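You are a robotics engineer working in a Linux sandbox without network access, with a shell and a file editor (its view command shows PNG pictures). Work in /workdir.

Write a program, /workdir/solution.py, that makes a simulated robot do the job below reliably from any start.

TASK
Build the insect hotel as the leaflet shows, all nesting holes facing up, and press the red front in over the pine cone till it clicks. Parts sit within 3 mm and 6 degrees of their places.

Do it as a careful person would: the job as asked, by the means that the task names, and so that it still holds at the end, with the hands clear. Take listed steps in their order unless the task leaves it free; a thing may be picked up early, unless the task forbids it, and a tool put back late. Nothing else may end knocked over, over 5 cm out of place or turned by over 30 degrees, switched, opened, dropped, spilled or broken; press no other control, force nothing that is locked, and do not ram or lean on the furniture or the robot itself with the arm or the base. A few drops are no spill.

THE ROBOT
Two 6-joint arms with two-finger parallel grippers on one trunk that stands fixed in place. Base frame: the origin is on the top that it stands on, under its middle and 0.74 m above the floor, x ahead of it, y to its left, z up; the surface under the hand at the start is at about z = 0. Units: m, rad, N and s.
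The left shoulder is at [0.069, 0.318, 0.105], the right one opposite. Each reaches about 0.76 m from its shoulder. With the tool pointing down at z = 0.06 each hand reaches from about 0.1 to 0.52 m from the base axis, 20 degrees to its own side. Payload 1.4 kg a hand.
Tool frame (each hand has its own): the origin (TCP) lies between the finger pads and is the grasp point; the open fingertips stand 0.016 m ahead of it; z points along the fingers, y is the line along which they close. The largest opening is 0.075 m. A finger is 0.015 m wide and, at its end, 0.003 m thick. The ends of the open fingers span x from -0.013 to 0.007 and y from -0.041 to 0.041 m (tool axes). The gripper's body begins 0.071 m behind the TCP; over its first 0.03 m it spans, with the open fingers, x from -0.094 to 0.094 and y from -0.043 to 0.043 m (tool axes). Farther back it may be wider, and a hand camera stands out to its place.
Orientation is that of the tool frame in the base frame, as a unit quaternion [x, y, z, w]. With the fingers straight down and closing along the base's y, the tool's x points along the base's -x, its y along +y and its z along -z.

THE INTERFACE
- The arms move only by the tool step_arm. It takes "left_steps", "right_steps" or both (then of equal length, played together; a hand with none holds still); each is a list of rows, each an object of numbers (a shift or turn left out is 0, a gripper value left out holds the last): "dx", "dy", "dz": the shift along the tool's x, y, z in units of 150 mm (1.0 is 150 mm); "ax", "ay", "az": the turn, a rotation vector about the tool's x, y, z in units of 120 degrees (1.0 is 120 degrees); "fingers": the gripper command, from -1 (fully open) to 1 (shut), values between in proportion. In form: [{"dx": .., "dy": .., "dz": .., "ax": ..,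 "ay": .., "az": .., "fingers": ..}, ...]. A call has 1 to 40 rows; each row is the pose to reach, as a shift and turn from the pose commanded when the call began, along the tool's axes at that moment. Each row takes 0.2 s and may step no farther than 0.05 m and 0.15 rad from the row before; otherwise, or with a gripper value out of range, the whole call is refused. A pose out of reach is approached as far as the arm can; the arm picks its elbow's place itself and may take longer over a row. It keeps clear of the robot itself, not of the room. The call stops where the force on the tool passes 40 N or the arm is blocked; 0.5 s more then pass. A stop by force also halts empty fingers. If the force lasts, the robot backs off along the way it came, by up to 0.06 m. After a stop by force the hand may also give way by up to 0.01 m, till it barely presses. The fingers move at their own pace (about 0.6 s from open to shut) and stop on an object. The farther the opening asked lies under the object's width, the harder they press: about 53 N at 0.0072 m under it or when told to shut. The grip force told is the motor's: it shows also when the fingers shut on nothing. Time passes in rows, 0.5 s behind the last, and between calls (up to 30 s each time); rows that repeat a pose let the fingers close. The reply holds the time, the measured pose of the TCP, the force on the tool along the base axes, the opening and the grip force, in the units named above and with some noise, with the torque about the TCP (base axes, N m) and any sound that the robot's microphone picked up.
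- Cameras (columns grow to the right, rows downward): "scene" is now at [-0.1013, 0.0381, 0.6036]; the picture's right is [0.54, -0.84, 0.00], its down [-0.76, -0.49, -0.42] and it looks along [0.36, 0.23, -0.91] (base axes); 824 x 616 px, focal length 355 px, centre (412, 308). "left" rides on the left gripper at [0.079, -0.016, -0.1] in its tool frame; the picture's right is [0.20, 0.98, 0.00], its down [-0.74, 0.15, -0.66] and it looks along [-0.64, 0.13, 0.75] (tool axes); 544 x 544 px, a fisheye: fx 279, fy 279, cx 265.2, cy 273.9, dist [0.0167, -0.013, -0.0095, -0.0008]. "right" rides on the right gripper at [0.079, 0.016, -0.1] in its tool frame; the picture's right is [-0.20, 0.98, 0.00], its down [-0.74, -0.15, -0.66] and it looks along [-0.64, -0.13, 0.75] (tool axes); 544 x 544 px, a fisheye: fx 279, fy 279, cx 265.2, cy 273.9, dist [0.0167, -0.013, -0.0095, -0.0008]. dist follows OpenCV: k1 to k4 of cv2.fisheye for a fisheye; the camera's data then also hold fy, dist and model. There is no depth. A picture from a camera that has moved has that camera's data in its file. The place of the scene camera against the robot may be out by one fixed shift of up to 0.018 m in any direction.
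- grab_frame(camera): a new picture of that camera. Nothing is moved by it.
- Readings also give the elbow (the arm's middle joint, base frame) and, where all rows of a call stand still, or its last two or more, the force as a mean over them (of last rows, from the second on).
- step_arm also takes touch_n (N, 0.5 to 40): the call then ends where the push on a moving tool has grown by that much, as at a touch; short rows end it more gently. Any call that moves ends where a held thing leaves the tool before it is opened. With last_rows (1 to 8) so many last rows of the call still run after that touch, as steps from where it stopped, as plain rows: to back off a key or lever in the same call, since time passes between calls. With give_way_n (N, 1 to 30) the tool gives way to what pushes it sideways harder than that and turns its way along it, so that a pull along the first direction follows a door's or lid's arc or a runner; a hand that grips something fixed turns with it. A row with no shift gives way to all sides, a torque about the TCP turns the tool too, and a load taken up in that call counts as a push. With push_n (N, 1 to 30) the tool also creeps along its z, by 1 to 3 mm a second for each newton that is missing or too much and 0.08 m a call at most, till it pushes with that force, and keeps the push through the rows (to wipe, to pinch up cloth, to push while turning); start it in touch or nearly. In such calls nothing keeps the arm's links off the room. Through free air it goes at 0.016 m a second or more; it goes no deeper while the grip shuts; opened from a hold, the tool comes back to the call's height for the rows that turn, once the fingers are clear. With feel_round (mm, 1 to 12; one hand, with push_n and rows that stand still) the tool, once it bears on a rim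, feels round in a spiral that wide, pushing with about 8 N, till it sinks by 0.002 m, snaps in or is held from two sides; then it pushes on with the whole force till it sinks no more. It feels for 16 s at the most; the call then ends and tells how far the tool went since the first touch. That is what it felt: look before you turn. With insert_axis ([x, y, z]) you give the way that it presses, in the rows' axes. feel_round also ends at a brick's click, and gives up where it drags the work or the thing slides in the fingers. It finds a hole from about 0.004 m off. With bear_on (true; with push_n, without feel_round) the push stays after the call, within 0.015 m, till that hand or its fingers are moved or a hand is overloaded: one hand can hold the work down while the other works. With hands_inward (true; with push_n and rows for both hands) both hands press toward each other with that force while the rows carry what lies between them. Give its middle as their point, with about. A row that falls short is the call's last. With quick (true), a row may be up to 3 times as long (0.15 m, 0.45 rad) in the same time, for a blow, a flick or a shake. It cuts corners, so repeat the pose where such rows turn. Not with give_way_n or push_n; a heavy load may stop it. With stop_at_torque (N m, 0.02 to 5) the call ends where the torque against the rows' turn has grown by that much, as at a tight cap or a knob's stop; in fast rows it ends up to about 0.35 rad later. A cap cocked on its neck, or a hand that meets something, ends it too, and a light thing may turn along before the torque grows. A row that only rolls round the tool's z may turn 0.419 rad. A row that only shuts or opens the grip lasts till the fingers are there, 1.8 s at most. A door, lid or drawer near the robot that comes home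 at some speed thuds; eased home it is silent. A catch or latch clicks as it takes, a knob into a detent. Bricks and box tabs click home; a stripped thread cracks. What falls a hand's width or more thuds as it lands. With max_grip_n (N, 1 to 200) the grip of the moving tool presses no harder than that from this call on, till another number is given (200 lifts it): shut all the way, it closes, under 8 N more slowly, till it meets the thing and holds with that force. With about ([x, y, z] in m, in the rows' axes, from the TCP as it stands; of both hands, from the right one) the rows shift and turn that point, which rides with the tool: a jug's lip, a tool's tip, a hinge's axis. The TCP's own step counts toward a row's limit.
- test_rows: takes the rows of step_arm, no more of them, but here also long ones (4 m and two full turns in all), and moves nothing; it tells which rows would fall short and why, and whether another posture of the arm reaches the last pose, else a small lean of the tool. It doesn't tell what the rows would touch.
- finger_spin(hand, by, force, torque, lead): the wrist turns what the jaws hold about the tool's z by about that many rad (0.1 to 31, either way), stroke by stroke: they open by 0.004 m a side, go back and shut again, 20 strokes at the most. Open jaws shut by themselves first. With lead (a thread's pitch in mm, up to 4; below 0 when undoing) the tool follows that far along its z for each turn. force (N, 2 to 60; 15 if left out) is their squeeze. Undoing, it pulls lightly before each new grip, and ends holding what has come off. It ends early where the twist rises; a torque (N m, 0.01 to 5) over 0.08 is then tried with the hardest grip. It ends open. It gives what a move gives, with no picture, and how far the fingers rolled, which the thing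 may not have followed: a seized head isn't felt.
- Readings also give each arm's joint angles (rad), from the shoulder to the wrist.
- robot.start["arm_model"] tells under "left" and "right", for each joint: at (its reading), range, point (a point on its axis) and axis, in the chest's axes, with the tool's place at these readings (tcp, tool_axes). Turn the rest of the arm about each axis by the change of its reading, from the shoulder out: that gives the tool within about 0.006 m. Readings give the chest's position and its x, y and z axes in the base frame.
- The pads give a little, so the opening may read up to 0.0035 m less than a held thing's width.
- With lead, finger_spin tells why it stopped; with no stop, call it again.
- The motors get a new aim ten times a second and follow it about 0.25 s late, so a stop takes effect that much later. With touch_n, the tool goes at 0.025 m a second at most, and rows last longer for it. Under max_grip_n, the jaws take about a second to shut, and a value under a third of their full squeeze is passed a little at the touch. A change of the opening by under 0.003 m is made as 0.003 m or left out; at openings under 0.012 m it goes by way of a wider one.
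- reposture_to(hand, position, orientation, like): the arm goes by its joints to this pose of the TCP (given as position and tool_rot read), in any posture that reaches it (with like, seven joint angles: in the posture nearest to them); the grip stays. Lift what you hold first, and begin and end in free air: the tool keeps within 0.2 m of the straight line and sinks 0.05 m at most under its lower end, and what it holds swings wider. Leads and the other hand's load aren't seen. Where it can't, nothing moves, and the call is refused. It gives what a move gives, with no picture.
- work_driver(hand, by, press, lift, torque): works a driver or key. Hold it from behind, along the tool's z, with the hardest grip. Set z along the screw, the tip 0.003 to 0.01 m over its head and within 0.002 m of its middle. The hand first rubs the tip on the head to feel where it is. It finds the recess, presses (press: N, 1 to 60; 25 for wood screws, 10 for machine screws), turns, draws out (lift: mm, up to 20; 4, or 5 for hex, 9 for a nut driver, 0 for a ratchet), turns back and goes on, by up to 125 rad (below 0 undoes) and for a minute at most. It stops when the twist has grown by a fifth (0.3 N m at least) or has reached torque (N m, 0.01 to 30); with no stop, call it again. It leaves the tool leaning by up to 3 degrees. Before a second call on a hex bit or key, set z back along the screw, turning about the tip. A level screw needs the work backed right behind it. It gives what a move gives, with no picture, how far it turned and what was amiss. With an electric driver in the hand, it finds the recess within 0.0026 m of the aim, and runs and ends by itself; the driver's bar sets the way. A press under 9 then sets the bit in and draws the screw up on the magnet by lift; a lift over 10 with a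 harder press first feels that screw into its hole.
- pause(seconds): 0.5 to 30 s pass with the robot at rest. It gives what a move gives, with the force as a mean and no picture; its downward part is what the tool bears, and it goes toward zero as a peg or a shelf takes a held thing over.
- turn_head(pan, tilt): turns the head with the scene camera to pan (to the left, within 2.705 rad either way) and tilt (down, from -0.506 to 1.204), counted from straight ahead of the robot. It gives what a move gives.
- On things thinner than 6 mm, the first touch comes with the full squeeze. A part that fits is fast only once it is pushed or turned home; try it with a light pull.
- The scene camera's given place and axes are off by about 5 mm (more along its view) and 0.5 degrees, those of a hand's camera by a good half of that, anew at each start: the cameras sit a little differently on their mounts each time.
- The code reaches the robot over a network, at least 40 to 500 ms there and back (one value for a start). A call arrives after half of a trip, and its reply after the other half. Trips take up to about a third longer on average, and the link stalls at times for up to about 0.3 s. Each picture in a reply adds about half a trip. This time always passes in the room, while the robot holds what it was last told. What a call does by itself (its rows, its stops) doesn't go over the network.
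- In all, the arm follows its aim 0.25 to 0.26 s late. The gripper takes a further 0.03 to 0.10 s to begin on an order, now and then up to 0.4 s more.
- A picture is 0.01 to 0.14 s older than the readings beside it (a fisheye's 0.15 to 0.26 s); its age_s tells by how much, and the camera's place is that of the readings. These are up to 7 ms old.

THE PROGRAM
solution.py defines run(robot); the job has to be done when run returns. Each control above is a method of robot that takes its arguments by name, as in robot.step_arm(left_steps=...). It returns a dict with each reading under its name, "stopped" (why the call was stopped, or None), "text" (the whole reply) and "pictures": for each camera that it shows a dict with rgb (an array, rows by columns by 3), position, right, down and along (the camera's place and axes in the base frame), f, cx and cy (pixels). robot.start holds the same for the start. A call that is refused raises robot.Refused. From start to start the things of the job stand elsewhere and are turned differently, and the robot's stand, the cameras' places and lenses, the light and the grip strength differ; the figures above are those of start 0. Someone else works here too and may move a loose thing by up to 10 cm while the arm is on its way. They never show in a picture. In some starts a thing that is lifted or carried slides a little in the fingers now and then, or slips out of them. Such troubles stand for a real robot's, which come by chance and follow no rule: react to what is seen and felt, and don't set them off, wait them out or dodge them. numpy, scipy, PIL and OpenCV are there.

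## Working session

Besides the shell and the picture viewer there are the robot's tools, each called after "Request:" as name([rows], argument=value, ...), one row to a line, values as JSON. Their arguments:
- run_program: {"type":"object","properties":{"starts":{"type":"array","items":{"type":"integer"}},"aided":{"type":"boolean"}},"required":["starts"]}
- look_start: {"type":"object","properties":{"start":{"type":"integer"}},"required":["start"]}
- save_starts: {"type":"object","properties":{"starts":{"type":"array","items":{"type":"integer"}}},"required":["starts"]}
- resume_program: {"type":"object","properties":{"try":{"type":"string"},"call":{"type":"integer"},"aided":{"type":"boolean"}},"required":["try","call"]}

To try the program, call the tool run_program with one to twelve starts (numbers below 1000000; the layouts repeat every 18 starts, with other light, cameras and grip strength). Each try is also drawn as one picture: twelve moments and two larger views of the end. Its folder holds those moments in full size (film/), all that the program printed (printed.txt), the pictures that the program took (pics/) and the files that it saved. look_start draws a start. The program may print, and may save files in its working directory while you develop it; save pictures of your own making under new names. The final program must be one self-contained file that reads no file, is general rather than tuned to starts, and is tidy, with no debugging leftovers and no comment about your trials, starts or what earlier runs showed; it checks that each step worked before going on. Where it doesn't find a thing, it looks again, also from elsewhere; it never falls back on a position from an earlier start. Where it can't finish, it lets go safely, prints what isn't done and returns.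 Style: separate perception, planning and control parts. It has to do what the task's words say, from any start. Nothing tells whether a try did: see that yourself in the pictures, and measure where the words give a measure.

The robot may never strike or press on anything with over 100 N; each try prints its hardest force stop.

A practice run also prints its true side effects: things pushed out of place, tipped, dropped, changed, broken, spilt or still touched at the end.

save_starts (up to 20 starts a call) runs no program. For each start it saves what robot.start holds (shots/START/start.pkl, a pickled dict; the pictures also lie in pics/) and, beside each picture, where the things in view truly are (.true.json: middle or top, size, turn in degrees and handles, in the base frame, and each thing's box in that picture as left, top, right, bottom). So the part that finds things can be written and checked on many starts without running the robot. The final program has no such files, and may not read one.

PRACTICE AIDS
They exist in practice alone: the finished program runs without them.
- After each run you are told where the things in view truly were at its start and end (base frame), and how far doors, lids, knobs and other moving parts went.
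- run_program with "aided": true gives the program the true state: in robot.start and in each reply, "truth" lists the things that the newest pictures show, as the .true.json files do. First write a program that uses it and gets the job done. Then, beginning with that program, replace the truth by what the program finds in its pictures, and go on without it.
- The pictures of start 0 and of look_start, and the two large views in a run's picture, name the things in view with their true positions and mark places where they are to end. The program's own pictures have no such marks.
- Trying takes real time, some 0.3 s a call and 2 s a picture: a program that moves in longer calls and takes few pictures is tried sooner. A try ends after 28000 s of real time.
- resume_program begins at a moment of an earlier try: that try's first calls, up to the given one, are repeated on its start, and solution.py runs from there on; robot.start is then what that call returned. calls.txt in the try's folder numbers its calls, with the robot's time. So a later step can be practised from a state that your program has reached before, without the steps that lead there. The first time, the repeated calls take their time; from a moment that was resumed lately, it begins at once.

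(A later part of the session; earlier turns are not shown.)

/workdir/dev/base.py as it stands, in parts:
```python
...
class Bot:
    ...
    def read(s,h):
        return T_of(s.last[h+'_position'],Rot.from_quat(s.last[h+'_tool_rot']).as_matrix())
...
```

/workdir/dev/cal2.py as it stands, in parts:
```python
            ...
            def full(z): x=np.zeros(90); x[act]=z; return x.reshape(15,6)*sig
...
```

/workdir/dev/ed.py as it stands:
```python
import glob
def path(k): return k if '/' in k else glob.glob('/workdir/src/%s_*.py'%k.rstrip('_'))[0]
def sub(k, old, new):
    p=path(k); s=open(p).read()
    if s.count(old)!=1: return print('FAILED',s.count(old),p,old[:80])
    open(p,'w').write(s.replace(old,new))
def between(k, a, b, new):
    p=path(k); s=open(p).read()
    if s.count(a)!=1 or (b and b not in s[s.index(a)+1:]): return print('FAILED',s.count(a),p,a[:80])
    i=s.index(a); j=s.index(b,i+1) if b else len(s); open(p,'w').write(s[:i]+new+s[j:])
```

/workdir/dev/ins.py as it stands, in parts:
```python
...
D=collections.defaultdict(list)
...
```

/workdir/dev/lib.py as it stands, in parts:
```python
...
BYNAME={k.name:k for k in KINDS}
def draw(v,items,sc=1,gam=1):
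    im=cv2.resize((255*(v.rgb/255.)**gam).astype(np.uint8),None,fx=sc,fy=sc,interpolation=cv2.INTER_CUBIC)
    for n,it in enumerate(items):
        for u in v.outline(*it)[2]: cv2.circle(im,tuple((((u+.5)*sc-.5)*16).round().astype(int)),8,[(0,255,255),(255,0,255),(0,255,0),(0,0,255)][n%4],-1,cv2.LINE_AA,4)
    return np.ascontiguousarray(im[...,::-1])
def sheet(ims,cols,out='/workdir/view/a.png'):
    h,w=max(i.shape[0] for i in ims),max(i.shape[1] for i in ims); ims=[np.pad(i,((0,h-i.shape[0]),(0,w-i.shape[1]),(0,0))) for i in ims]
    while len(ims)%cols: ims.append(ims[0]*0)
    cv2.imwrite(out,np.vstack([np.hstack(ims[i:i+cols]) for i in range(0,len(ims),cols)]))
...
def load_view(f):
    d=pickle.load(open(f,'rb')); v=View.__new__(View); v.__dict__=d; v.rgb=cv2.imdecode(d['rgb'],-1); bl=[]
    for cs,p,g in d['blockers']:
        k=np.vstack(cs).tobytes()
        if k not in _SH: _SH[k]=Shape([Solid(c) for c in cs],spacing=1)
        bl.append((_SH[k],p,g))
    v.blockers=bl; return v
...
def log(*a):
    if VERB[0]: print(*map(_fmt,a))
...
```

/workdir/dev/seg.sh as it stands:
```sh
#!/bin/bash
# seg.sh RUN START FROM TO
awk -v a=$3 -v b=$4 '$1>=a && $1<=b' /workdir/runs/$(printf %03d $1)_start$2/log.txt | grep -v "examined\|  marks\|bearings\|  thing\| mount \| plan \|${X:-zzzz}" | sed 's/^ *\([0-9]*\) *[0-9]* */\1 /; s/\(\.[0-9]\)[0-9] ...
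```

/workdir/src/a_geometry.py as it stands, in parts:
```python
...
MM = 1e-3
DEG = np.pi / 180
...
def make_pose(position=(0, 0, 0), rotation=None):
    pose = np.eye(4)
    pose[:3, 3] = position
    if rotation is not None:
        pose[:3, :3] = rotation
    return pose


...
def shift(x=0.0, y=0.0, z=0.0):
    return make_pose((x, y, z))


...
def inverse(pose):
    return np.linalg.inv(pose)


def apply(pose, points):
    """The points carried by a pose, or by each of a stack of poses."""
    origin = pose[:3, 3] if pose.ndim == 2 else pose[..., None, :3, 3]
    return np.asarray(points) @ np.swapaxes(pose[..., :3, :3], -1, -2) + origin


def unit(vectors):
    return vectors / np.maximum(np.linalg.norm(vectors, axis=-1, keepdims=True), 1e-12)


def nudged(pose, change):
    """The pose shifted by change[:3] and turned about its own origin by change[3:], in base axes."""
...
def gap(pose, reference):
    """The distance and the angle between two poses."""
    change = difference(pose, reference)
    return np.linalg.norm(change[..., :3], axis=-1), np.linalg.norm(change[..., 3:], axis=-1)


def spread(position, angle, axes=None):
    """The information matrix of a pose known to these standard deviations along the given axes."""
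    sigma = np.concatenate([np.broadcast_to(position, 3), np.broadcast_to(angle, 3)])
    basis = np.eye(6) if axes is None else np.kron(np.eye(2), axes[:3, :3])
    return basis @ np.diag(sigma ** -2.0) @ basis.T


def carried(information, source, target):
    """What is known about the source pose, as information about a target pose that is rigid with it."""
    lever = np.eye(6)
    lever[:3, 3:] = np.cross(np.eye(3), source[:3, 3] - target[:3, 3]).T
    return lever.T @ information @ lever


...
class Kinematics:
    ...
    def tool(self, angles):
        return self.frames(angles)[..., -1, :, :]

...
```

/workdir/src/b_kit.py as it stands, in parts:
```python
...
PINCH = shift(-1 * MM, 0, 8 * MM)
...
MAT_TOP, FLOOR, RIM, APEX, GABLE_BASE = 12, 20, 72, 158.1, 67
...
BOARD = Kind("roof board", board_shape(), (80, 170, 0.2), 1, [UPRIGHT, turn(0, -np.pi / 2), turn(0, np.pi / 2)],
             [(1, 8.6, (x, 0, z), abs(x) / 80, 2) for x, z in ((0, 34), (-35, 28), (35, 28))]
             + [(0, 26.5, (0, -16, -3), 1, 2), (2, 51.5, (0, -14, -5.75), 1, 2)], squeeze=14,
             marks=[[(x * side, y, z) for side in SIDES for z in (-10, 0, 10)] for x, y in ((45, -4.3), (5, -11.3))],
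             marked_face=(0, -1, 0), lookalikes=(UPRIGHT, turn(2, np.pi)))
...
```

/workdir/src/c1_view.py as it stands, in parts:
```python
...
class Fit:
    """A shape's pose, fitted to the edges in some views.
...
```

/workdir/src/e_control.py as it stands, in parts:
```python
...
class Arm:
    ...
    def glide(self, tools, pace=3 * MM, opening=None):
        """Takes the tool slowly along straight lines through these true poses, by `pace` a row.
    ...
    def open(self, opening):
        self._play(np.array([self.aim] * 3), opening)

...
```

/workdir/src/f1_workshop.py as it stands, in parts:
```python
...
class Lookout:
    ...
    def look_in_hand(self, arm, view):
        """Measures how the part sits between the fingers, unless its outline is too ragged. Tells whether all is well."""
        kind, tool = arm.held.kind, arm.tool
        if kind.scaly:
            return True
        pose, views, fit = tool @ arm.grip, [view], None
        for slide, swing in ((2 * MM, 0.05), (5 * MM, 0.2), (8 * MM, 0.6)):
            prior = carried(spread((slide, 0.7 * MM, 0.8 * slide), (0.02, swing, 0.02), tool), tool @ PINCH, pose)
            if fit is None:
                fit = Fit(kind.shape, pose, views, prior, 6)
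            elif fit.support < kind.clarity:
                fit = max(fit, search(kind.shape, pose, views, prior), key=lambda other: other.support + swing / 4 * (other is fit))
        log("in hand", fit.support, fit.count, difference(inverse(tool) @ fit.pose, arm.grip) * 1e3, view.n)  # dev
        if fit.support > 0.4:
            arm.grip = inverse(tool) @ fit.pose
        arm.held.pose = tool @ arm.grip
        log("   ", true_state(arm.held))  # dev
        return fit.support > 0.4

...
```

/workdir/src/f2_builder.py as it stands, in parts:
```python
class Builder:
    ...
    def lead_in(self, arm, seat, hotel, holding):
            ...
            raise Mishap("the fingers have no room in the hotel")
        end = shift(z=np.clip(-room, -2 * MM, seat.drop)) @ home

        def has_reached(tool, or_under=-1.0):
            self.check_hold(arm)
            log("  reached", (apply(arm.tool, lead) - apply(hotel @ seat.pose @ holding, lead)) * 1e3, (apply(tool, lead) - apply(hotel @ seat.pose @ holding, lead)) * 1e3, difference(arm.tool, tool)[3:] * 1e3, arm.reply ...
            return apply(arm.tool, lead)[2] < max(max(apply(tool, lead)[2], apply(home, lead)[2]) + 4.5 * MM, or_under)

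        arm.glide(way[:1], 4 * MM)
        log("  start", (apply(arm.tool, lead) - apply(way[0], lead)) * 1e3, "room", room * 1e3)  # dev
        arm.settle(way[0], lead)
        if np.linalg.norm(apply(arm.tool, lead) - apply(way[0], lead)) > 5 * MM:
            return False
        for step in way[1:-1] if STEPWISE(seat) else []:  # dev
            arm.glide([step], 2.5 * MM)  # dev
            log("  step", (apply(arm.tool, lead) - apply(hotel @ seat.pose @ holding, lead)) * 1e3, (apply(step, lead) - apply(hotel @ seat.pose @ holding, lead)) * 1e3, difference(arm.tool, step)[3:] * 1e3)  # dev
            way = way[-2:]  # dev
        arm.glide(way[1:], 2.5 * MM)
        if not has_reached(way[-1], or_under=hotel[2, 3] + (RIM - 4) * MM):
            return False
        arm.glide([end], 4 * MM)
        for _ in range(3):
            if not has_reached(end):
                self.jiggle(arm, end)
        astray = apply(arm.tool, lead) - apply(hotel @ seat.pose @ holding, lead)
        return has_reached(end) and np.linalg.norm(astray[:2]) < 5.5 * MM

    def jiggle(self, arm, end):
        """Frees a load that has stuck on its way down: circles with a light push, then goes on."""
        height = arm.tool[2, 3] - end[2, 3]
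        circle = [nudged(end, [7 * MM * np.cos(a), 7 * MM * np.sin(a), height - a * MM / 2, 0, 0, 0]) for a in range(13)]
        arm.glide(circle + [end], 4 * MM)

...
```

```bash
cd /workdir && cat src/e_control.py
```

```text
# =============================================================================
# Control
# =============================================================================

class Arm:
    """One arm: its readings, its moves and what it holds (`held`, at the pose `grip` in the tool's axes).

    `setbacks` are tool poses at which something went wrong for it.
    """

    STIFFNESS = np.array([80.0, 80.0, 80.0, 10.0, 10.0, 10.0])
    FRICTION = np.array([3.0, 4.5, 4.0, 4.0, 4.5, 4.0]) / 1000

    def __init__(self, robot, hand):
        self.robot, self.hand, self.reply = robot, hand, robot.start
        self.kinematics = Kinematics(hand, robot.start)
        self.model = Calibration(self.kinematics, inverse(self.reading) @ View(self.picture()).pose)
        self.rest = np.array([1.3 if hand == "left" else -1.3, -0.1, 0, -0.15, 0, 0])
        self.aim, self.aim_is_known = self.angles, False
        self.trim, self.drag = np.zeros(6), np.zeros(6)
        self.held = self.grip = None
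        self.span, self.sounds, self.setbacks = 0.0, "", []

    @property
    def reading(self):
        return make_pose(self.reply[self.hand + "_position"],
                         Rotation.from_quat(self.reply[self.hand + "_tool_rot"]).as_matrix())

    @property
    def angles(self):
        return self.kinematics.angles(self.reading)

    @property
    def tool(self):
        return self.model.tool(self.angles)

    @property
    def opening(self):
        return self.reply[self.hand + "_width"]

    def has_heard_a_click(self):
        return "snap" in self.sounds or "click" in self.sounds

    def has_lost_its_load(self):
        if self.reply["stopped"]:
            self.reply = self.robot.pause(seconds=1.0)
        return self.opening < self.span - 4.5 * MM

    def picture(self):
        return self.robot.grab_frame(camera=self.hand)["pictures"][self.hand]

    def _play(self, postures, opening=None, **options):
        """Commands one posture a row. Tells whether the robot went through all of them."""
        postures = np.clip(postures, self.kinematics.limits[0] + 0.01, self.kinematics.limits[1] - 0.01)
        for first in range(0, len(postures), 40):
            part = postures[first:first + 40]
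            changes = difference(inverse(self.kinematics.tool(self.aim)) @ self.kinematics.tool(part), np.eye(4))
            rows = [dict(zip(("dx", "dy", "dz", "ax", "ay", "az"), row))
                    for row in (changes / np.repeat([0.15, 120 * DEG], 3)).tolist()]
            if opening is not None:
                rows[0]["fingers"] = float(np.clip(1 - 2 * opening / FULL_OPENING, -1, 1))
            self.reply = self.robot.step_arm(**{self.hand + "_steps": rows}, **options)
            self.aim = part[-1]
            self.sounds += str(self.reply.get("heard") or "")
            trace_call(self, len(rows))  # dev
            if self.reply["stopped"] or any("out of reach" in key for key in self.reply):
                self.aim, self.aim_is_known, self.drag = self.angles, False, np.zeros(6)
                return False
        return True

    def confirm_aim(self):
        """After a stop the commanded pose is only roughly known: sets it anew. For free air only."""
        if not self.aim_is_known:
            pose = self.kinematics.tool(self.aim)
            with contextlib.suppress(self.robot.Refused):
                self.reply = self.robot.reposture_to(
                    hand=self.hand, position=pose[:3, 3].tolist(), like=self.reply[self.hand + "_joint angles"],
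                    orientation=Rotation.from_matrix(pose[:3, :3]).as_quat().tolist())
                self.aim_is_known = True

    def exertion(self, angles, point, force):
        """How far beyond these angles the soft joints must be commanded to exert the force at the point."""
        return self.kinematics.torques(angles, point, force) / self.STIFFNESS

    def _sag(self, angles):
        if not self.held:
            return np.zeros(6)
        return self.exertion(angles, (self.kinematics.tool(angles) @ self.grip)[:3, 3], [0, 0, self.held.kind.weight])

    def swing(self, postures, opening=None):
        """Goes from posture to posture, easing in and out at each; briskly if the hand is empty."""
        self.trim, self.drag = np.zeros(6), np.zeros(6)
        rows = [self.aim]
        for posture in postures:
            start, end = rows[-1], posture + self._sag(posture)
            tools = self.kinematics.tool(np.linspace(start, end, 21))
            distance, angle = gap(tools[1:], tools[:-1])
            count = 2 + int(20 * np.pi / 2 * max(distance.max() / (0.024 if self.held else 0.045), angle.max() / 0.14))
            rows += [start + (end - start) * (1 - np.cos(np.pi * (row + 1) / count)) / 2 for row in range(count)]
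        return self._play(np.array(rows[1:] + rows[-1:]), opening)

    def glide(self, tools, pace=3 * MM, opening=None):
        """Takes the tool slowly along straight lines through these true poses, by `pace` a row.

        Each joint is commanded ahead by as much as its friction holds it back.
        """
        postures = [self.aim - self.trim - self._sag(self.aim) - self.FRICTION * self.drag]
        for tool in tools:
            if self.kinematics.margin(self.model.angles(tool)) < -0.02:
                raise Mishap("a pose is out of reach")
            start = self.model.tool(postures[-1])
            distance, angle = gap(tool, start)
            count = 1 + int(max(distance, 0.08 * angle) / pace)
            postures += list(self.model.angles(nudged(start, np.outer(np.arange(1, count + 1) / count, difference(tool, start)))))
        rows = []
        for before, posture in zip(postures, postures[1:]):
            self.drag = np.clip(self.drag + (posture - before) / 0.003, -1, 1)
            rows.append(posture + self.trim + self._sag(posture) + self.FRICTION * self.drag)
        return self._play(np.array(rows + rows[-1:]), opening)

    def settle(self, tool, point, tolerance=2 * MM):
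        """Corrects the command until a point (in the tool's axes) is within tolerance of where this pose puts it."""
        wanted = self.model.angles(tool)
        for _ in range(3):
            if np.linalg.norm(apply(self.tool, point) - apply(tool, point)) < tolerance:
                return
            correction = np.clip(0.6 * (wanted - self.angles), -0.02, 0.02)
            self.trim = self.trim + correction
            self._play(np.array([self.aim + correction] * 2))

    def open(self, opening):
        self._play(np.array([self.aim] * 3), opening)

    def shut(self, squeeze=200):
        self._play(np.array([self.aim] * 4), 0.0, max_grip_n=squeeze)
        self.span = self.opening

    def bear_down(self, angles, point, forces):
        """From these angles pushes the point (in the tool's axes) with each force in turn, without leaning the tool."""
        point = apply(self.kinematics.tool(angles), point)
        rows = [self.aim]
        for force in forces:
            end = angles + self.exertion(angles, point, force)
            rows += list(np.linspace(rows[-1], end, 2 + int(np.abs(end - rows[-1]).max() / 0.025))[1:])
        return self._play(np.array(rows[1:] + rows[-1:]))
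```

```bash
cd /workdir && cat > dev/bh.py <<'E'
exec(open('/workdir/dev/lib.py').read())
import re
def ppose(s):
    m=re.match(r'<(\S+) (\S+) (\S+) yaw(\S+) lean(\S+),([-\d.]+)( \w+)?>',s); x,y,z,yaw,a,b=map(float,m.groups()[:6])
    zx,zy=np.sin(a*DEG),np.sin(b*DEG); zz=np.sqrt(max(0,1-zx*zx-zy*zy))*(-1 if m[7]==' DOWN' else 1); Z=np.array([zx,zy,zz])
    d=np.array([np.cos(yaw*DEG),np.sin(yaw*DEG),0]); X=unit(d-np.array([0,0,1])*(d@Z)/zz)
    return make_pose(np.array([x,y,z])*MM,np.array([X,np.cross(Z,X),Z]).T)
def events(pat,name='roof board'):
    out=[]
    for f in sorted(glob.glob('/workdir/runs/%s/log.txt'%pat)):
        L=open(f).read().split('\n'); leg=None
        for i,l in enumerate(L):
            if ' LEG ' in l:
                leg=None
                if name in l and 'LYING' not in l:
                    P=re.findall(r'<.*?>',l); g=inverse(ppose(P[0]))@ppose(P[1]); k=BYNAME[name]
                    g=k.grasps[np.argmin(gap(k.grasps,g)[0]+.05*gap(k.grasps,g)[1])]
                    leg=dict(run=f.split('/')[3],call=int(l.split()[0]),seat='to None' in l,nom=inverse(g),ev=[],hand=l.split(name)[1].split()[0],res=[]); grip=inverse(g); out.append(leg)
            if leg and ' in hand ' in l:
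                ch=np.array(l.split('[')[1].split(']')[0].split(),float); s=float(l.split()[4]); n=int(l.split()[-1])
                t=np.array(L[i+1].split('[')[1].split(']')[0].split(),float) if 'TRUE' in L[i+1] else np.full(3,np.nan)
                new=nudged(grip,ch/1e3); leg['ev'].append(dict(n=n,s=s,ch=ch,t=t,before=grip,after=new,f=f[:-7]+'views/%03d.pkl'%n)); grip=new if s>.4 else grip
            if leg and ' reached ' in l: leg['res'].append((len(leg['ev']),l.split('[')[1].split(']')[0]))
    return out
if __name__=='__main__':
    for l in events(sys.argv[1]):
        if l['seat'] and len(l['ev'])>1:
            g=inverse(l['nom']); e=l['ev'][1]
            print(l['run'][-10:],l['call'],l['hand'][0],'x%3.0f pitch%4.0f key%+d'%((g@PINCH)[0,3]*1e3,np.degrees(np.arcsin(l['nom'][0,2])),-l['nom'][1,1]),'%.2f %.2f'%(l['ev'][0]['s'],e['s']),e['ch'].round(0),e['t'].round(0) if abs(e['t']).max()<30 else '',[r[1] for r in l['res'] if r[0]==2][:2])
E
python3 dev/bh.py '02[02]_*'
```

```text
20_start36 464 l x  0 pitch -20 key-1 0.61 0.48 [-0.  0.  1.  1.  3.  1.]  ['-0.2 -1.0 36.3', '0.81 -0.00 0.56']
20_start36 515 l x  0 pitch  20 key-1 0.75 0.53 [ 1. -0.  1. -3. 63. -3.]  ['-1.3 -0.1 36.3', '0.41 -0.47 0.74']
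20_start39 431 l x -0 pitch -50 key-1 0.65 0.70 [ 0. -0. -0.  6.  0. -2.] [ 0. -0.  0.] ['7.1 -5.9 48.5']
20_start39 500 l x  0 pitch -20 key-1 0.80 0.64 [ 0. -0. -0.  2. -7.  5.] [ 2.  0. -1.] ['-0.4 -0.7 36.5', '0.30 0.23 1.38']
20_start39 535 r x  0 pitch -20 key+1 0.85 0.74 [ 0.  0.  0. -3.  3. -1.]  ['-0.1 0.6 38.4', '0.09 -1.06 0.55']
20_start41 507 l x -0 pitch -30 key-1 0.60 0.66 [ 1. -0. -1.  0.  9. -2.] [ 1. -1. -0.] ['-0.8 -1.2 38.0', '-0.11 -0.26 0.85']
20_start41 547 r x  0 pitch -20 key+1 0.70 0.69 [ 0.  0. -0. -5.  8.  0.]  ['-0.5 -0.3 35.7', '0.79 -1.46 0.68']
20_start42 467 r x -0 pitch -30 key-1 0.69 0.76 [  0.  -1.   4. -11.   6.   6.] [-1.  2.  2.] ['0.6 -1.2 35.8', '1.31 -1.36 -1.30']
20_start42 504 r x  0 pitch -20 key+1 0.81 0.62 [ 0.  0. -0. -1.  4. -2.]  ['-0.5 0.4 36.0', '0.02 -0.30 1.99']
20_start43 422 l x -0 pitch -40 key-1 0.61 0.71 [-0.  0.  3.  9. 10. -8.]  ['-1.9 1.0 35.8', '1.75 -0.19 0.56']
20_start43 457 l x  0 pitch  20 key-1 0.65 0.67 [ 1. -0.  0. -4. 43. -5.]  ['0.7 1.2 37.0', '0.72 0.64 2.03']
20_start45 461 l x  0 pitch -20 key-1 0.78 0.70 [ 0. -0. -1.  2. -7. -2.] [ 0. -0. -1.] ['-0.7 -0.6 38.7', '0.09 0.48 1.46']
20_start45 499 r x  0 pitch -20 key+1 0.73 0.66 [-0.  0.  1. -7. 15. -3.]  ['-1.7 -2.1 51.4']
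20_start46 550 l x -0 pitch -30 key-1 0.65 0.74 [ 0.  0.  0.  1.  2. -1.] [-0. -2. -1.] ['-0.6 -0.1 38.7', '-0.47 0.58 1.19']
20_start46 608 r x  0 pitch -20 key+1 0.79 0.61 [-0.  0. -0. -2.  4. -0.]  ['-0.3 0.7 35.9', '-0.61 -0.83 2.76']
20_start47 580 l x  0 pitch -60 key-1 0.63 0.79 [-0.  0.  0.  1.  8. -6.] [-0. -1.  1.] ['7.8 -7.0 49.6']
20_start48 456 l x  0 pitch -60 key-1 0.66 0.78 [ 0.  0. -0.  0.  1. -2.]  ['5.9 -7.0 50.6']
20_start49 398 l x -0 pitch -50 key-1 0.58 0.74 [ 1.  0. -1. -1.  2. -5.]  ['4.9 3.4 38.8', '6.4 4.6 4.2']
20_start49 445 l x  0 pitch  20 key-1 0.64 0.65 [ -0.   0.  -0.  -7.  -0. -14.]  ['-1.9 -1.4 35.6', '-0.44 -1.10 1.32']
22_start37 551 l x  0 pitch -20 key-1 0.59 0.60 [ 0. -0.  0.  2. 20. -3.]  ['-1.0 -0.5 36.8', '1.96 -0.19 0.42']
22_start37 592 l x  0 pitch  20 key-1 0.66 0.63 [  0.  -1.  -0. -13.  14.   4.] [-1. -2.  1.] ['0.2 2.2 37.3', '0.44 0.83 2.16']
22_start38 443 l x -0 pitch -30 key-1 0.61 0.73 [ 0.  0. -0. -2.  7.  0.] [ 0. -1. -1.] ['-1.2 -0.6 36.3', '0.14 0.12 0.81']
22_start38 478 r x  0 pitch -20 key+1 0.78 0.71 [ 0.  0. -1. -3. -1. -3.]  ['0.0 -0.2 37.4', '0.80 -1.48 0.94']
22_start40 475 l x  0 pitch -20 key-1 0.60 0.75 [ 0. -0. -0. -2.  2.  1.] [ 0. -2. -0.] ['-0.7 -0.7 36.5', '-0.08 -0.06 1.41']
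22_start50 585 l x  0 pitch -20 key-1 0.77 0.62 [-1.  1.  7. 20. 14. -2.] [-3.  0.  6.] ['0.3 -1.3 46.3', '17.0 -15.0 39.3']
22_start50 652 l x -0 pitch -30 key-1 0.77 0.66 [-1.  1.  4. 21. -2. -4.]  ['1.4 -0.3 49.7']
22_start50 695 l x  0 pitch -20 key-1 0.81 0.61 [ 1.  1. 10. 24. -5.  0.]  ['-4.1 0.2 53.4']
22_start50 735 l x  0 pitch -20 key-1 0.80 0.63 [ -1.   1.   6.  22. -16.   0.]  ['-2.1 0.0 52.8']
22_start50 776 l x  0 pitch -60 key-1 0.82 0.76 [ 0.  0. -0.  1.  1. -4.]  ['2.1 -3.4 39.8', '2.96 -2.77 1.30']
22_start50 833 r x  0 pitch -20 key+1 0.68 0.66 [ 0. -0.  0. -1.  1. -0.] [ 1. -1. -2.] ['-0.5 0.3 38.5', '0.43 -1.42 1.09']
22_start51 586 l x  0 pitch -20 key-1 0.79 0.70 [ 0. -0. -1.  1.  4. -2.] [ 0. -1. -1.] ['-0.5 -1.2 38.6', '0.17 0.34 1.23']
22_start51 623 r x  0 pitch -20 key+1 0.81 0.63 [ 0. -0.  0. -2.  3.  3.]  ['-0.3 -0.5 36.3', '0.29 -1.89 1.02']
22_start52 473 l x  0 pitch -20 key-1 0.82 0.75 [ 0.  0. -0. -0.  2. -0.] [ 2. -1. -0.] ['-1.6 2.3 39.1', '0.35 1.31 1.82']
22_start52 510 r x  0 pitch -20 key+1 0.81 0.74 [ 0.  0. -0.  2.  2. -3.]  ['-0.3 0.1 37.0', '0.77 -1.36 0.51']
22_start65 639 l x  0 pitch -20 key-1 0.56 0.61 [ -0.   1.   3.   3.   5. -18.] [-4.  0.  4.] ['3.6 -5.3 54.1']
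22_start65 672 l x  0 pitch -10 key-1 0.62 0.61 [ 0.  1.  8. 18. 19. -7.] [-3. -1.  8.] ['-5.5 -0.1 50.3']
22_start65 704 l x -0 pitch -30 key-1 0.59 0.63 [-1.  0.  3. 16. -3.  0.] [-2.  2.  2.] ['3.5 -2.6 48.1', '17.9 -14.5 39.1']
22_start65 766 l x  0 pitch -10 key-1 0.51 0.64 [  0.   1.   8.  10.  42. -16.] [-3. -1.  9.] ['-5.7 0.4 50.1']
22_start65 799 l x  0 pitch -60 key-1 0.66 0.78 [-0.  0. -0.  1. -2. -1.] [-1.  0.  0.] ['-2.1 0.5 34.1', '0.91 0.39 0.56']
22_start65 831 r x  0 pitch -30 key+1 0.77 0.61 [ 0.  0.  1. -4.  5.  2.]  ['0.6 -0.4 38.7', '0.14 -0.64 1.17']
22_start66 519 l x  0 pitch -20 key-1 0.66 0.69 [ 0.  0.  0. -4.  1. -2.]  ['-1.0 -1.1 36.5', '-0.66 0.21 1.41']
22_start66 555 r x  0 pitch -30 key+1 0.74 0.67 [-0.  1. -0. -6.  6. -7.] [ 1. -1. -2.] ['-0.5 -0.8 39.1', '-0.23 -1.66 2.45']
22_start71 400 l x  0 pitch -20 key-1 0.74 0.64 [ 0.  0. -1.  1.  2. -3.]  ['-0.9 -1.1 36.9', '-0.71 -0.00 1.89']
22_start71 438 r x  0 pitch -20 key+1 0.80 0.62 [ 0.  0. -0.  1.  4. -5.] [ 0. -1.  0.] ['-0.2 -0.1 37.0', '0.60 -0.60 -0.41']
```

```bash
cd /workdir && cat > dev/t1.py <<'E'
exec(open('/workdir/dev/bh.py').read().split("if __name__")[0])
ims=[]
for pat,calls in (('022_start50',(585,)),('022_start65',(672,))):
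  for l in events(pat):
    if l['call'] in calls:
        for e in l['ev'][:2]:
            v=load_view(e['f']); tool=[b[1] for b in v.blockers if abs(b[2]-1.5*MM)<1e-6][0]
            im=draw(v,[(BOARD.shape,tool@e['before']),(BOARD.shape,tool@e['after'])],2,.7); ims.append(im[330:1088,330:760])
sheet(ims,4)
E
python3 dev/t1.py
```

```text
(no output)
```

View /workdir/view/a.png

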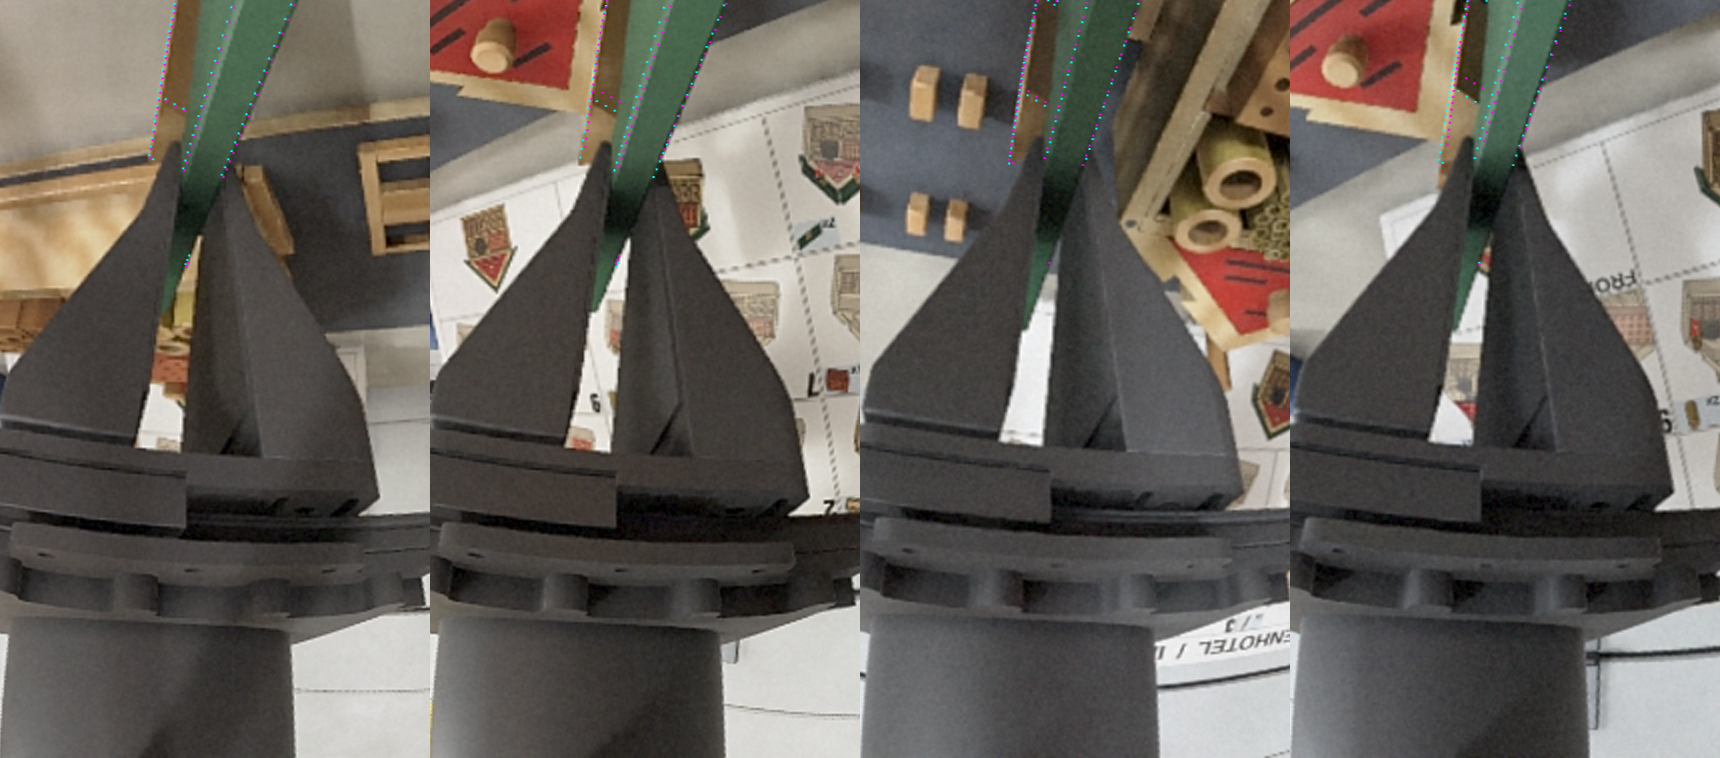

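```bash
cd /workdir && cat > dev/t1.py <<'E'
exec(open('/workdir/dev/bh.py').read().split("if __name__")[0])
LE=[l for l in events('02[02]_*') if l['seat'] and len(l['ev'])>1]
for l in LE:
    for e in l['ev'][:2]:
        e['v']=v=load_view(e['f']); e['tool']=[b[1] for b in v.blockers if abs(b[2]-1.5*MM)<1e-6][0]
def fit(e,g,P):
    tool=e['tool']; pose=tool@g
    f=Fit(BOARD.shape,pose,[e['v']],carried(spread(np.array(P[:3])*MM,P[3:],tool),tool@PINCH,pose),6)
    return inverse(tool)@f.pose,f.support
key=np.array([0,-11,-31.5])*MM
def kd(g,g0): return (apply(inverse(g0)@g,key)-key)*1e3
for P in [(2,.7,1.6,.02,.05,.02),(2,.15,1.6,.002,.05,.002),(1,.1,.8,.001,.03,.001),(1,.3,.5,.004,.03,.004),(.5,.3,.3,.004,.03,.004)]:
    R=[];S=[]
    for l in LE:
        e=l['ev'][1]; g0=e['before']; g,s=fit(e,g0,P); R.append([*kd(g,g0),s])
        g,s=fit(e,g0@shift(z=5*MM),P); S.append([*kd(g,g0),s])
    R,S=np.array(R),np.array(S)
    print(P,'\n  z',np.sort(R[:,2]).round(1)[[0,1,2,3,5,8,22,-3,-2,-1]],'x',np.sort(R[:,0]).round(1)[[0,1,2,22,-3,-2,-1]],'supp',np.sort(R[:,3]).round(2)[[0,1,5,22]],'\n  slid z',np.sort(S[:,2]).round(1)[[0,1,5,11,22,33,-3,-1]],'supp',np.sort(S[:,3]).round(2)[[0,1,5,22]])
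E
python3 dev/t1.py
```

```text
(2, 0.7, 1.6, 0.02, 0.05, 0.02) 
  z [-3.3 -3.3 -2.9 -2.8 -2.  -1.6  0.2  2.1  2.2  2.7] x [-3.1 -2.3 -2.2  0.1  4.   4.   4.8] supp [0.47 0.54 0.6  0.66] 
  slid z [-1.4 -0.4  0.3  1.1  2.1  3.3  4.   4.6] supp [0.38 0.49 0.53 0.65]
(2, 0.15, 1.6, 0.002, 0.05, 0.002) 
  z [-2.1 -2.  -1.5 -1.2 -0.7 -0.5  0.3  2.3  2.6  2.8] x [-3.4 -2.8 -2.5 -0.   1.7  1.8  3.1] supp [0.46 0.51 0.56 0.66] 
  slid z [-0.9 -0.6  0.5  1.1  1.6  2.7  4.8  5.5] supp [0.37 0.43 0.51 0.64]
(1, 0.1, 0.8, 0.001, 0.03, 0.001) 
  z [-2.2 -1.7 -1.5 -1.1 -0.6 -0.3  0.3  1.9  2.1  2.2] x [-3.1 -2.5 -2.5 -0.1  1.4  2.   2.9] supp [0.46 0.48 0.58 0.65] 
  slid z [0.5 1.3 1.7 2.1 2.9 4.1 5.1 5.5] supp [0.36 0.39 0.45 0.61]
(1, 0.3, 0.5, 0.004, 0.03, 0.004) 
  z [-1.7 -1.  -1.  -0.3 -0.3 -0.2  0.2  1.2  1.2  1.3] x [-2.8 -2.3 -2.2 -0.   1.3  1.9  3. ] supp [0.47 0.47 0.54 0.66] 
  slid z [1.8 2.2 3.4 3.6 4.1 4.7 5.1 5.2] supp [0.37 0.41 0.45 0.61]
(0.5, 0.3, 0.3, 0.004, 0.03, 0.004) 
  z [-1.3 -0.9 -0.7 -0.4 -0.2 -0.1  0.2  0.9  0.9  1.1] x [-2.8 -2.3 -2.1 -0.1  1.4  1.5  2.7] supp [0.47 0.47 0.53 0.65] 
  slid z [2.8 3.3 4.1 4.2 4.5 4.9 5.1 5.2] supp [0.37 0.42 0.45 0.56]
```

```bash
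cd /workdir && python3 - <<'E'
s=open('dev/bh.py').read()
s=s.replace("""            if leg and ' in hand ' in l:""","""            if leg and ' closely ' in l: tp=ppose(re.findall(r'<.*?>',l)[0])
            if leg and ' shut ' in l:
                grip=inverse(nudged(tp@inverse(leg['nom']),np.array(l.split('[')[1].split(']')[0].split(),float)/1e3))@tp; grip[1,3]=leg['nom'][1,3]
            if leg and ' in hand ' in l:""")
open('dev/bh.py','w').write(s)
s=open('dev/t1.py').read().split('for P in')[0]+'''
for P1,P2 in [((2,.7,1.6,.02,.05,.02),)*2,((2,.5,.8,.008,.05,.008),)*2,((1,.35,.5,.005,.03,.005),)*2,((1.5,.7,.5,.02,.05,.02),)*2,((1,.7,.4,.02,.03,.02),(2,.15,1.2,.002,.05,.002))]:
    R=[];S=[]
    for l in LE:
        a,e=l['ev'][:2]; g0=a['before']; g1,s1=fit(a,g0,P1); g,s=fit(e,g1,P2); R.append([*kd(g,g0),s,kd(g1,g0)[2]])
        g,s=fit(e,g1@shift(z=5*MM),P2); S.append([*kd(g,g0),s])
    R,S=np.array(R),np.array(S)
    print(P1,P2,'\\n  z1',np.sort(R[:,4]).round(1)[[0,1,3,22,-3,-2,-1]],'z',np.sort(R[:,2]).round(1)[[0,1,2,3,5,8,22,-3,-2,-1]],'x',np.sort(R[:,0]).round(1)[[0,1,2,22,-3,-2,-1]],'supp',np.sort(R[:,3]).round(2)[[0,1,5,22]],'\\n  slid z',np.sort(S[:,2]).round(1)[[0,1,5,11,22,33,-3,-1]],'supp',np.sort(S[:,3]).round(2)[[0,1,5,22]])
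'''
open('dev/t1.py','w').write(s)
E
python3 dev/t1.py; cat dev/ins.py | head -40
```

```text
(2, 0.7, 1.6, 0.02, 0.05, 0.02) (2, 0.7, 1.6, 0.02, 0.05, 0.02) 
  z1 [-1.6 -1.  -0.1  0.6  1.6  1.7  1.9] z [-3.9 -3.8 -3.8 -2.1 -1.8 -1.4  0.4  1.5  1.6  2. ] x [-5.6 -3.8 -3.1  0.1  2.8  3.   3.9] supp [0.48 0.51 0.57 0.66] 
  slid z [-0.8  0.   0.6  1.4  2.4  3.8  5.6  5.9] supp [0.38 0.46 0.51 0.62]
(2, 0.5, 0.8, 0.008, 0.05, 0.008) (2, 0.5, 0.8, 0.008, 0.05, 0.008) 
  z1 [-0.9 -0.4 -0.1  0.4  1.2  1.4  1.4] z [-0.9 -0.9 -0.6 -0.4 -0.2 -0.1  0.4  1.3  1.4  1.5] x [-5.6 -3.8 -3.   0.1  1.7  2.   3.1] supp [0.46 0.47 0.55 0.66] 
  slid z [0.5 1.3 2.9 3.4 4.  4.7 5.4 5.9] supp [0.38 0.44 0.47 0.62]
(1, 0.35, 0.5, 0.005, 0.03, 0.005) (1, 0.35, 0.5, 0.005, 0.03, 0.005) 
  z1 [-0.9 -0.3 -0.1  0.2  0.9  1.3  1.4] z [-0.9 -0.2 -0.2 -0.2 -0.1 -0.1  0.4  1.   1.3  1.5] x [-5.7 -3.8 -3.   0.2  1.3  1.4  2.8] supp [0.46 0.48 0.6  0.66] 
  slid z [2.  2.6 3.7 3.9 4.5 5.  5.3 5.7] supp [0.38 0.46 0.47 0.59]
(1.5, 0.7, 0.5, 0.02, 0.05, 0.02) (1.5, 0.7, 0.5, 0.02, 0.05, 0.02) 
  z1 [-0.9 -0.4 -0.1  0.2  0.9  1.3  1.4] z [-0.9 -0.4 -0.3 -0.3 -0.2 -0.1  0.3  1.   1.3  1.5] x [-5.7 -3.7 -2.8  0.2  1.2  1.4  2.9] supp [0.46 0.46 0.54 0.66] 
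  slid z [2.1 2.1 3.7 4.  4.3 4.7 5.2 5.7] supp [0.38 0.44 0.48 0.61]
(1, 0.7, 0.4, 0.02, 0.03, 0.02) (2, 0.15, 1.2, 0.002, 0.05, 0.002) 
  z1 [-0.9 -0.5 -0.1  0.1  0.9  1.2  1.4] z [-3.  -0.9 -0.8 -0.6 -0.4 -0.2  0.3  1.3  1.3  1.4] x [-5.6 -3.8 -2.8  0.1  1.5  1.6  2.7] supp [0.47 0.5  0.57 0.65] 
  slid z [1.1 1.2 1.5 1.7 2.2 4.3 5.8 6.1] supp [0.37 0.39 0.45 0.61]
import glob,re,sys,numpy as np,collections
np.set_printoptions(precision=1,suppress=True,linewidth=200)
D=collections.defaultdict(list)
for f in sorted(glob.glob('/workdir/runs/%s_start*/log.txt'%sys.argv[1])):
    cur=None
    for l in open(f):
        if ' LEG ' in l:
            kind=re.search(r'LEG (.*?) (left|right)',l)[1]; a,b=map(float,re.search(r'grasp.*?lean(.*?),(.*?)[ >]',l).groups()); p=np.degrees(np.arcsin(min(1,np.hypot(*np.sin(np.radians([a,b]))))))
            if 'LYING' in l.split('grasp')[0]: p=90-p
            cur=None
        if '  start ' in l: cur=dict(id=f[14:17]+'_'+f.split('start')[1][:-8]+':'+l.split()[0],p=round(p),ok=0,r=[]); D[kind].append(cur)
        if '  reached ' in l: cur['r'].append(np.array(l.split('[')[1].split(']')[0].split(),float))
        if 'SEATED' in l and cur: cur['ok']=1; cur=None
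for k,R in D.items():
    lo=[r['ok'] for r in R if r['p']<38]; hi=[r['ok'] for r in R if r['p']>=38]
    lat=np.sort([np.linalg.norm(r['r'][-1][:2]) for r in R if r['ok']])
    print('%-14s steep %d/%d pitched %d/%d jiggled %d lateral'%(k,sum(lo),len(lo),sum(hi),len(hi),sum(len(r['r'])>2 for r in R)),np.median(lat).round(1),lat[-4:],' '.join('%s(%d)'%(r['id'],r['p']) for r in R if not r['ok']))
```

```bash
cd /workdir && python3 - <<'E'
exec(open('/workdir/dev/ed.py').read())
sub('f1','''        for slide, swing in ((2 * MM, 0.05), (5 * MM, 0.2), (8 * MM, 0.6)):
            prior = carried(spread((slide, 0.7 * MM, 0.8 * slide), (0.02, swing, 0.02), tool), tool @ PINCH, pose)''','''        for slide, sink, swing in ((2 * MM, 0.8 * MM, 0.05), (5 * MM, 4 * MM, 0.2), (8 * MM, 6 * MM, 0.6)):
            prior = carried(spread((slide, 0.6 * MM, sink), (0.012, swing, 0.012), tool), tool @ PINCH, pose)''')
sub('b','''(2, 51.5, (0, -14, -5.75), 1, 2)], squeeze=14,''','''(2, 51.5, (0, -14, -5.75), 1, 2)], squeeze=14, clarity=0.45,''')
E
cat >> dev/ins.py <<'E'
if len(sys.argv)>2:
    for k,R in D.items(): print(k,'ok first z',np.sort([r['r'][0][2] for r in R if r['ok']])[-12:],'\n   failed',[(r['id'],r['r'][0].tolist(),len(r['r'])) for r in R if not r['ok'] and r['r'] and k!='roof board'],'\n   stuck ok',[(r['id'],r['r'][0][2],r['r'][1].tolist()) for r in R if r['ok'] and r['r'][1][2]-r['r'][-1][2]>1.5])
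E
python3 dev/ins.py '02[02]' x | cut -c1-900
```

```text
short divider  steep 20/20 pitched 0/0 jiggled 10 lateral 1.0 [1.3 1.3 1.4 1.6] 
long divider   steep 20/21 pitched 0/0 jiggled 11 lateral 1.4 [1.9 2.3 2.6 3.1] 020_41:91(10)
bamboo tube    steep 127/131 pitched 33/34 jiggled 82 lateral 1.4 [2.7 2.8 2.9 4.2] 020_47:147(10) 020_47:172(21) 020_47:180(21) 020_47:188(21) 022_37:470(60)
drilled block  steep 58/58 pitched 2/2 jiggled 30 lateral 1.1 [1.8 1.8 2.  2.3] 
nesting brick  steep 16/16 pitched 4/5 jiggled 10 lateral 1.1 [1.9 2.1 2.1 2.4] 022_66:358(50)
reed bundle    steep 20/23 pitched 0/0 jiggled 10 lateral 1.0 [1.3 1.4 1.5 1.7] 020_46:345(30) 020_46:351(30) 020_46:358(30)
pine cone      steep 19/19 pitched 0/0 jiggled 9 lateral 0.9 [1.3 1.3 1.7 2.1] 
red front      steep 19/19 pitched 0/0 jiggled 9 lateral 0.6 [1.  1.2 1.4 1.5] 
roof board     steep 29/51 pitched 4/9 jiggled 19 lateral 1.0 [1.9 2.  4.1 7.9] 020_39:446(50) 020_39:454(50) 020_45:512(20) 020_45:521(20) 020_47:596(60) 020_47:602(60) 020_48:471(60) 022_50:600(20) 022_50:668(30) 022_50:676(30) 022_50:684(30) 022_50:710(20) 022_50:718(20) 022_50:725(20) 022_50:750(20) 022_50:759(20) 022_50:767(20) 022_65:653(20) 022_65:659(20) 022_65:665(20) 022_65:685(10) 022_65:691(10) 022_65:697(10) 022_65:718(30) 022_65:779(10) 022_65:786(10) 022_65:792(10)
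short divider ok first z [35.9 35.9 35.9 36.  36.3 36.5 36.6 36.6 36.7 37.1 37.2 37.6] 
   failed [] 
   stuck ok []
long divider ok first z [35.6 35.8 35.9 36.  36.1 36.4 36.4 36.5 36.5 37.2 37.3 39.4] 
   failed [('020_41:91', [-3.6, -1.0, 52.5], 1)] 
   stuck ok [('020_36:105', np.float64(35.8), [0.9, -3.8, 22.0]), ('022_38:90', np.float64(35.5), [0.1, -0.8, 22.7]), ('022_66:96', np.float64(36.0), [-1.2, 0.5, 23.1])]
bamboo tube ok first z [40.7 40.9 41.1 41.5 41.5 41.6 41.9 42.  42.1 42.2 42.2 43.2] 
   failed [('022_37:470', [1.0, 0.9, 41.0], 5)] 
   stuck ok [('020_42:355', np.float64(43.2), [0.8, -1.1, 23.2])]
drilled block ok first z [36.8 36.9 37.  37.  37.  37.1 37.1 37.2 37.3 37.6 37.9 38.4] 
   failed [] 
   stuck ok [('022_66:218', np.float64(37.0), [-1.6, -1.3, 9.8])]
nesting brick ok first z [35.7 35.9 36.  36.  36.1 36.4 36.7 37.2 37.2 38.7 39.8 41. ] 
   failed [('022_66:358', [-5.2, 9.4, 54.0], 1)] 
   stuck ok []
reed bundle ok first z [35.8 35.9 35.9 36.  36.2 36.5 36.7 36.8 36.9 37.  37.2 37.8] 
   failed [('020_46:345', [-3.7, -5.5, 49.9], 1), ('020_46:351', [-3.5, -6.2, 50.1], 1), ('020_46:358', [-3.4, -4.9, 50.3], 1)] 
   stuck ok []
pine cone ok first z [38.3 38.4 38.5 38.6 39.  39.1 39.2 39.4 39.5 39.9 40.  40.2] 
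   failed [] 
   stuck ok []
red front ok first z [0.7 1.1 1.1 1.2 1.4 1.5 1.5 1.7 1.8 2.  2.  2.3] 
   failed [] 
   stuck ok []
roof board ok first z [38.  38.4 38.5 38.6 38.7 38.7 38.7 38.8 38.8 39.1 39.1 39.8] 
   failed [] 
   stuck ok []
```

```bash
cd /workdir && python3 - <<'E'
exec(open('/workdir/dev/ed.py').read())
sub('f2','(RIM - 4) * MM','(RIM - 7) * MM')
sub('f2','''            if not has_reached(end):
                self.jiggle(arm, end)
        astray = apply(arm.tool, lead) - apply(hotel @ seat.pose @ holding, lead)
        return has_reached(end) and np.linalg.norm(astray[:2]) < 5.5 * MM
''','''            if not has_reached(end) and is_over_its_place(9 * MM):
                self.jiggle(arm, end)
        return has_reached(end) and is_over_its_place(5.5 * MM)
''')
sub('f2','''        arm.glide(way[:1], 4 * MM)
''','''        def is_over_its_place(tolerance):
            return np.linalg.norm((apply(arm.tool, lead) - apply(hotel @ seat.pose @ holding, lead))[:2]) < tolerance

        arm.glide(way[:1], 4 * MM)
''')
E
W=170 dev/seg.sh 22 40 488 560 | grep -v "holes" | head -50;  W=170 dev/seg.sh 20 45 505 532 | grep -v "holes\| T "
```

```text
488 start [-0.2 0.4 -0.6] room 2.96
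489 reached [-0.7 -0.7 36.5] [-2.0 -2.1 36.0] [5.2 -4.1 2.1] [0.0, -1.0, -0.2]
490 reached [-0.0 -0.0 1.4] [-1.0 -1.0 -2.0] [3.6 -5.6 3.7] [0.9, -0.3, 2.8]
490 reached [-0.0 -0.0 1.4] [-1.0 -1.0 -2.0] [3.6 -5.6 3.7] [0.9, -0.3, 2.8]
490 reached [-0.0 -0.0 1.4] [-1.0 -1.0 -2.0] [3.6 -5.6 3.7] [0.9, -0.3, 2.8]
490 reached [-0.0 -0.0 1.4] [-1.0 -1.0 -2.0] [3.6 -5.6 3.7] [0.9, -0.3, 2.8]
493 hotel 0.723 180 [-0.4 -0.1 -0.1 0.1 1.3 2.8] 144
493 SEATED roof board 0.793 [-0.0 0.6 1.4 -6.4 -2.1 1.1] T [0.2 0.6 1.5] tilt 0 144
493 LEG roof board right <392.0 -228.1 52.1 yaw0.5 lean-0.4,-1.8> grasp <389.3 -229.5 93.7 yaw-179.8 lean10.4,1.9 DOWN> to <327.4 -357.3 39.5 yaw-120.0 lean0.0,0.0>
496 closely roof board <392.7 -227.7 50.8 yaw0.3 lean-0.2,0.3> 0.702 1 [0.7 0.4 -1.3 -36.3 2.5 -4.7] 145
502 at grasp [0.0 0.1 0.7] T [0.4 413.0 2.2] tilt 0
503 shut 8.6 8.6 [-0.2 0.3 0.5 1.4 2.3 1.0]
505 in hand 0.564 146 [0.3 -0.5 -0.5 1.7 9.1 4.3] 147
505 T [2.2 412.9 -23.5] tilt 0
507 in hand 0.848 146 [-0.2 0.0 -0.4 0.2 -4.6 0.2] 148
507 T [69.7 538.2 -11.9] tilt 0
508 put down [0.5 -1.3 0.3 0.1 3.6 6.0]
510 LEG roof board right <327.4 -357.3 39.5 yaw-120.0 lean0.0,0.0> grasp <324.9 -361.5 79.9 yaw-120.0 lean14.5,25.7 DOWN> to None
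512 closely roof board <342.8 -359.3 39.7 yaw-130.8 lean-1.5,1.4> 0.273 0.069 [15.4 -1.9 0.2 -21.6 -28.0 -188.9] 149
512 forget roof board <327.4 -357.3 39.5 yaw-120.0 lean0.0,0.0>
513 MISHAP a part isn't where it was
523 survey 4 missing
523 forget roof board <292.3 -342.3 13.2 yaw-124.1 lean-55.9,34.1 LYING>
534 survey 4 missing
534 forget roof board <292.1 -342.3 13.2 yaw-124.2 lean-55.9,34.1 LYING>
545 survey 4 missing
545 forget roof board <292.0 -342.3 13.3 yaw-124.1 lean-55.9,34.1 LYING>
545 GIVEN UP no roof board is to be found within reach
547 end cpu 193 MB 595
505 shut 8.6 8.6 [0.0 2.3 -3.0 10.8 3.6 8.4]
507 in hand 0.729 153 [0.1 -0.4 -0.6 -4.3 -6.6 -1.3] 144
511 in hand 0.656 154 [-0.0 0.4 0.6 -6.9 14.8 -3.4] 145
511 hotel 0.885 172 [-1.0 -0.3 -0.3 2.7 -0.2 -4.2] 145
512 start [-2.7 2.0 -1.3] room 0.748
516 reached [-1.7 -2.1 51.4] [-2.1 2.0 36.0] [3.6 -25.8 -4.2] [-0.8, -1.0, 4.3]
520 in hand 0.593 154 [0.7 0.2 -0.3 -5.5 24.7 0.1] 146
520 hotel 0.8 181 [0.5 -1.0 -0.2 3.0 -1.9 -7.6] 146
521 start [-3.7 1.6 -1.8] room 0.59
524 reached [-1.5 -0.1 50.8] [-2.2 2.0 36.0] [8.2 -23.8 0.9] [-1.4, -1.1, 3.6]
528 in hand 0.643 154 [1.2 0.0 -0.9 -2.2 38.2 -0.5] 147
528 hotel 0.872 134 [0.7 -0.6 0.3 5.2 -0.1 -8.9] 147
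529 start [-3.9 2.0 -1.3] room 0.0357
532 reached [-1.0 1.0 38.8] [-2.1 2.0 36.0] [-7.8 -9.4 0.5] [-0.4, -0.2, 0.3]
```

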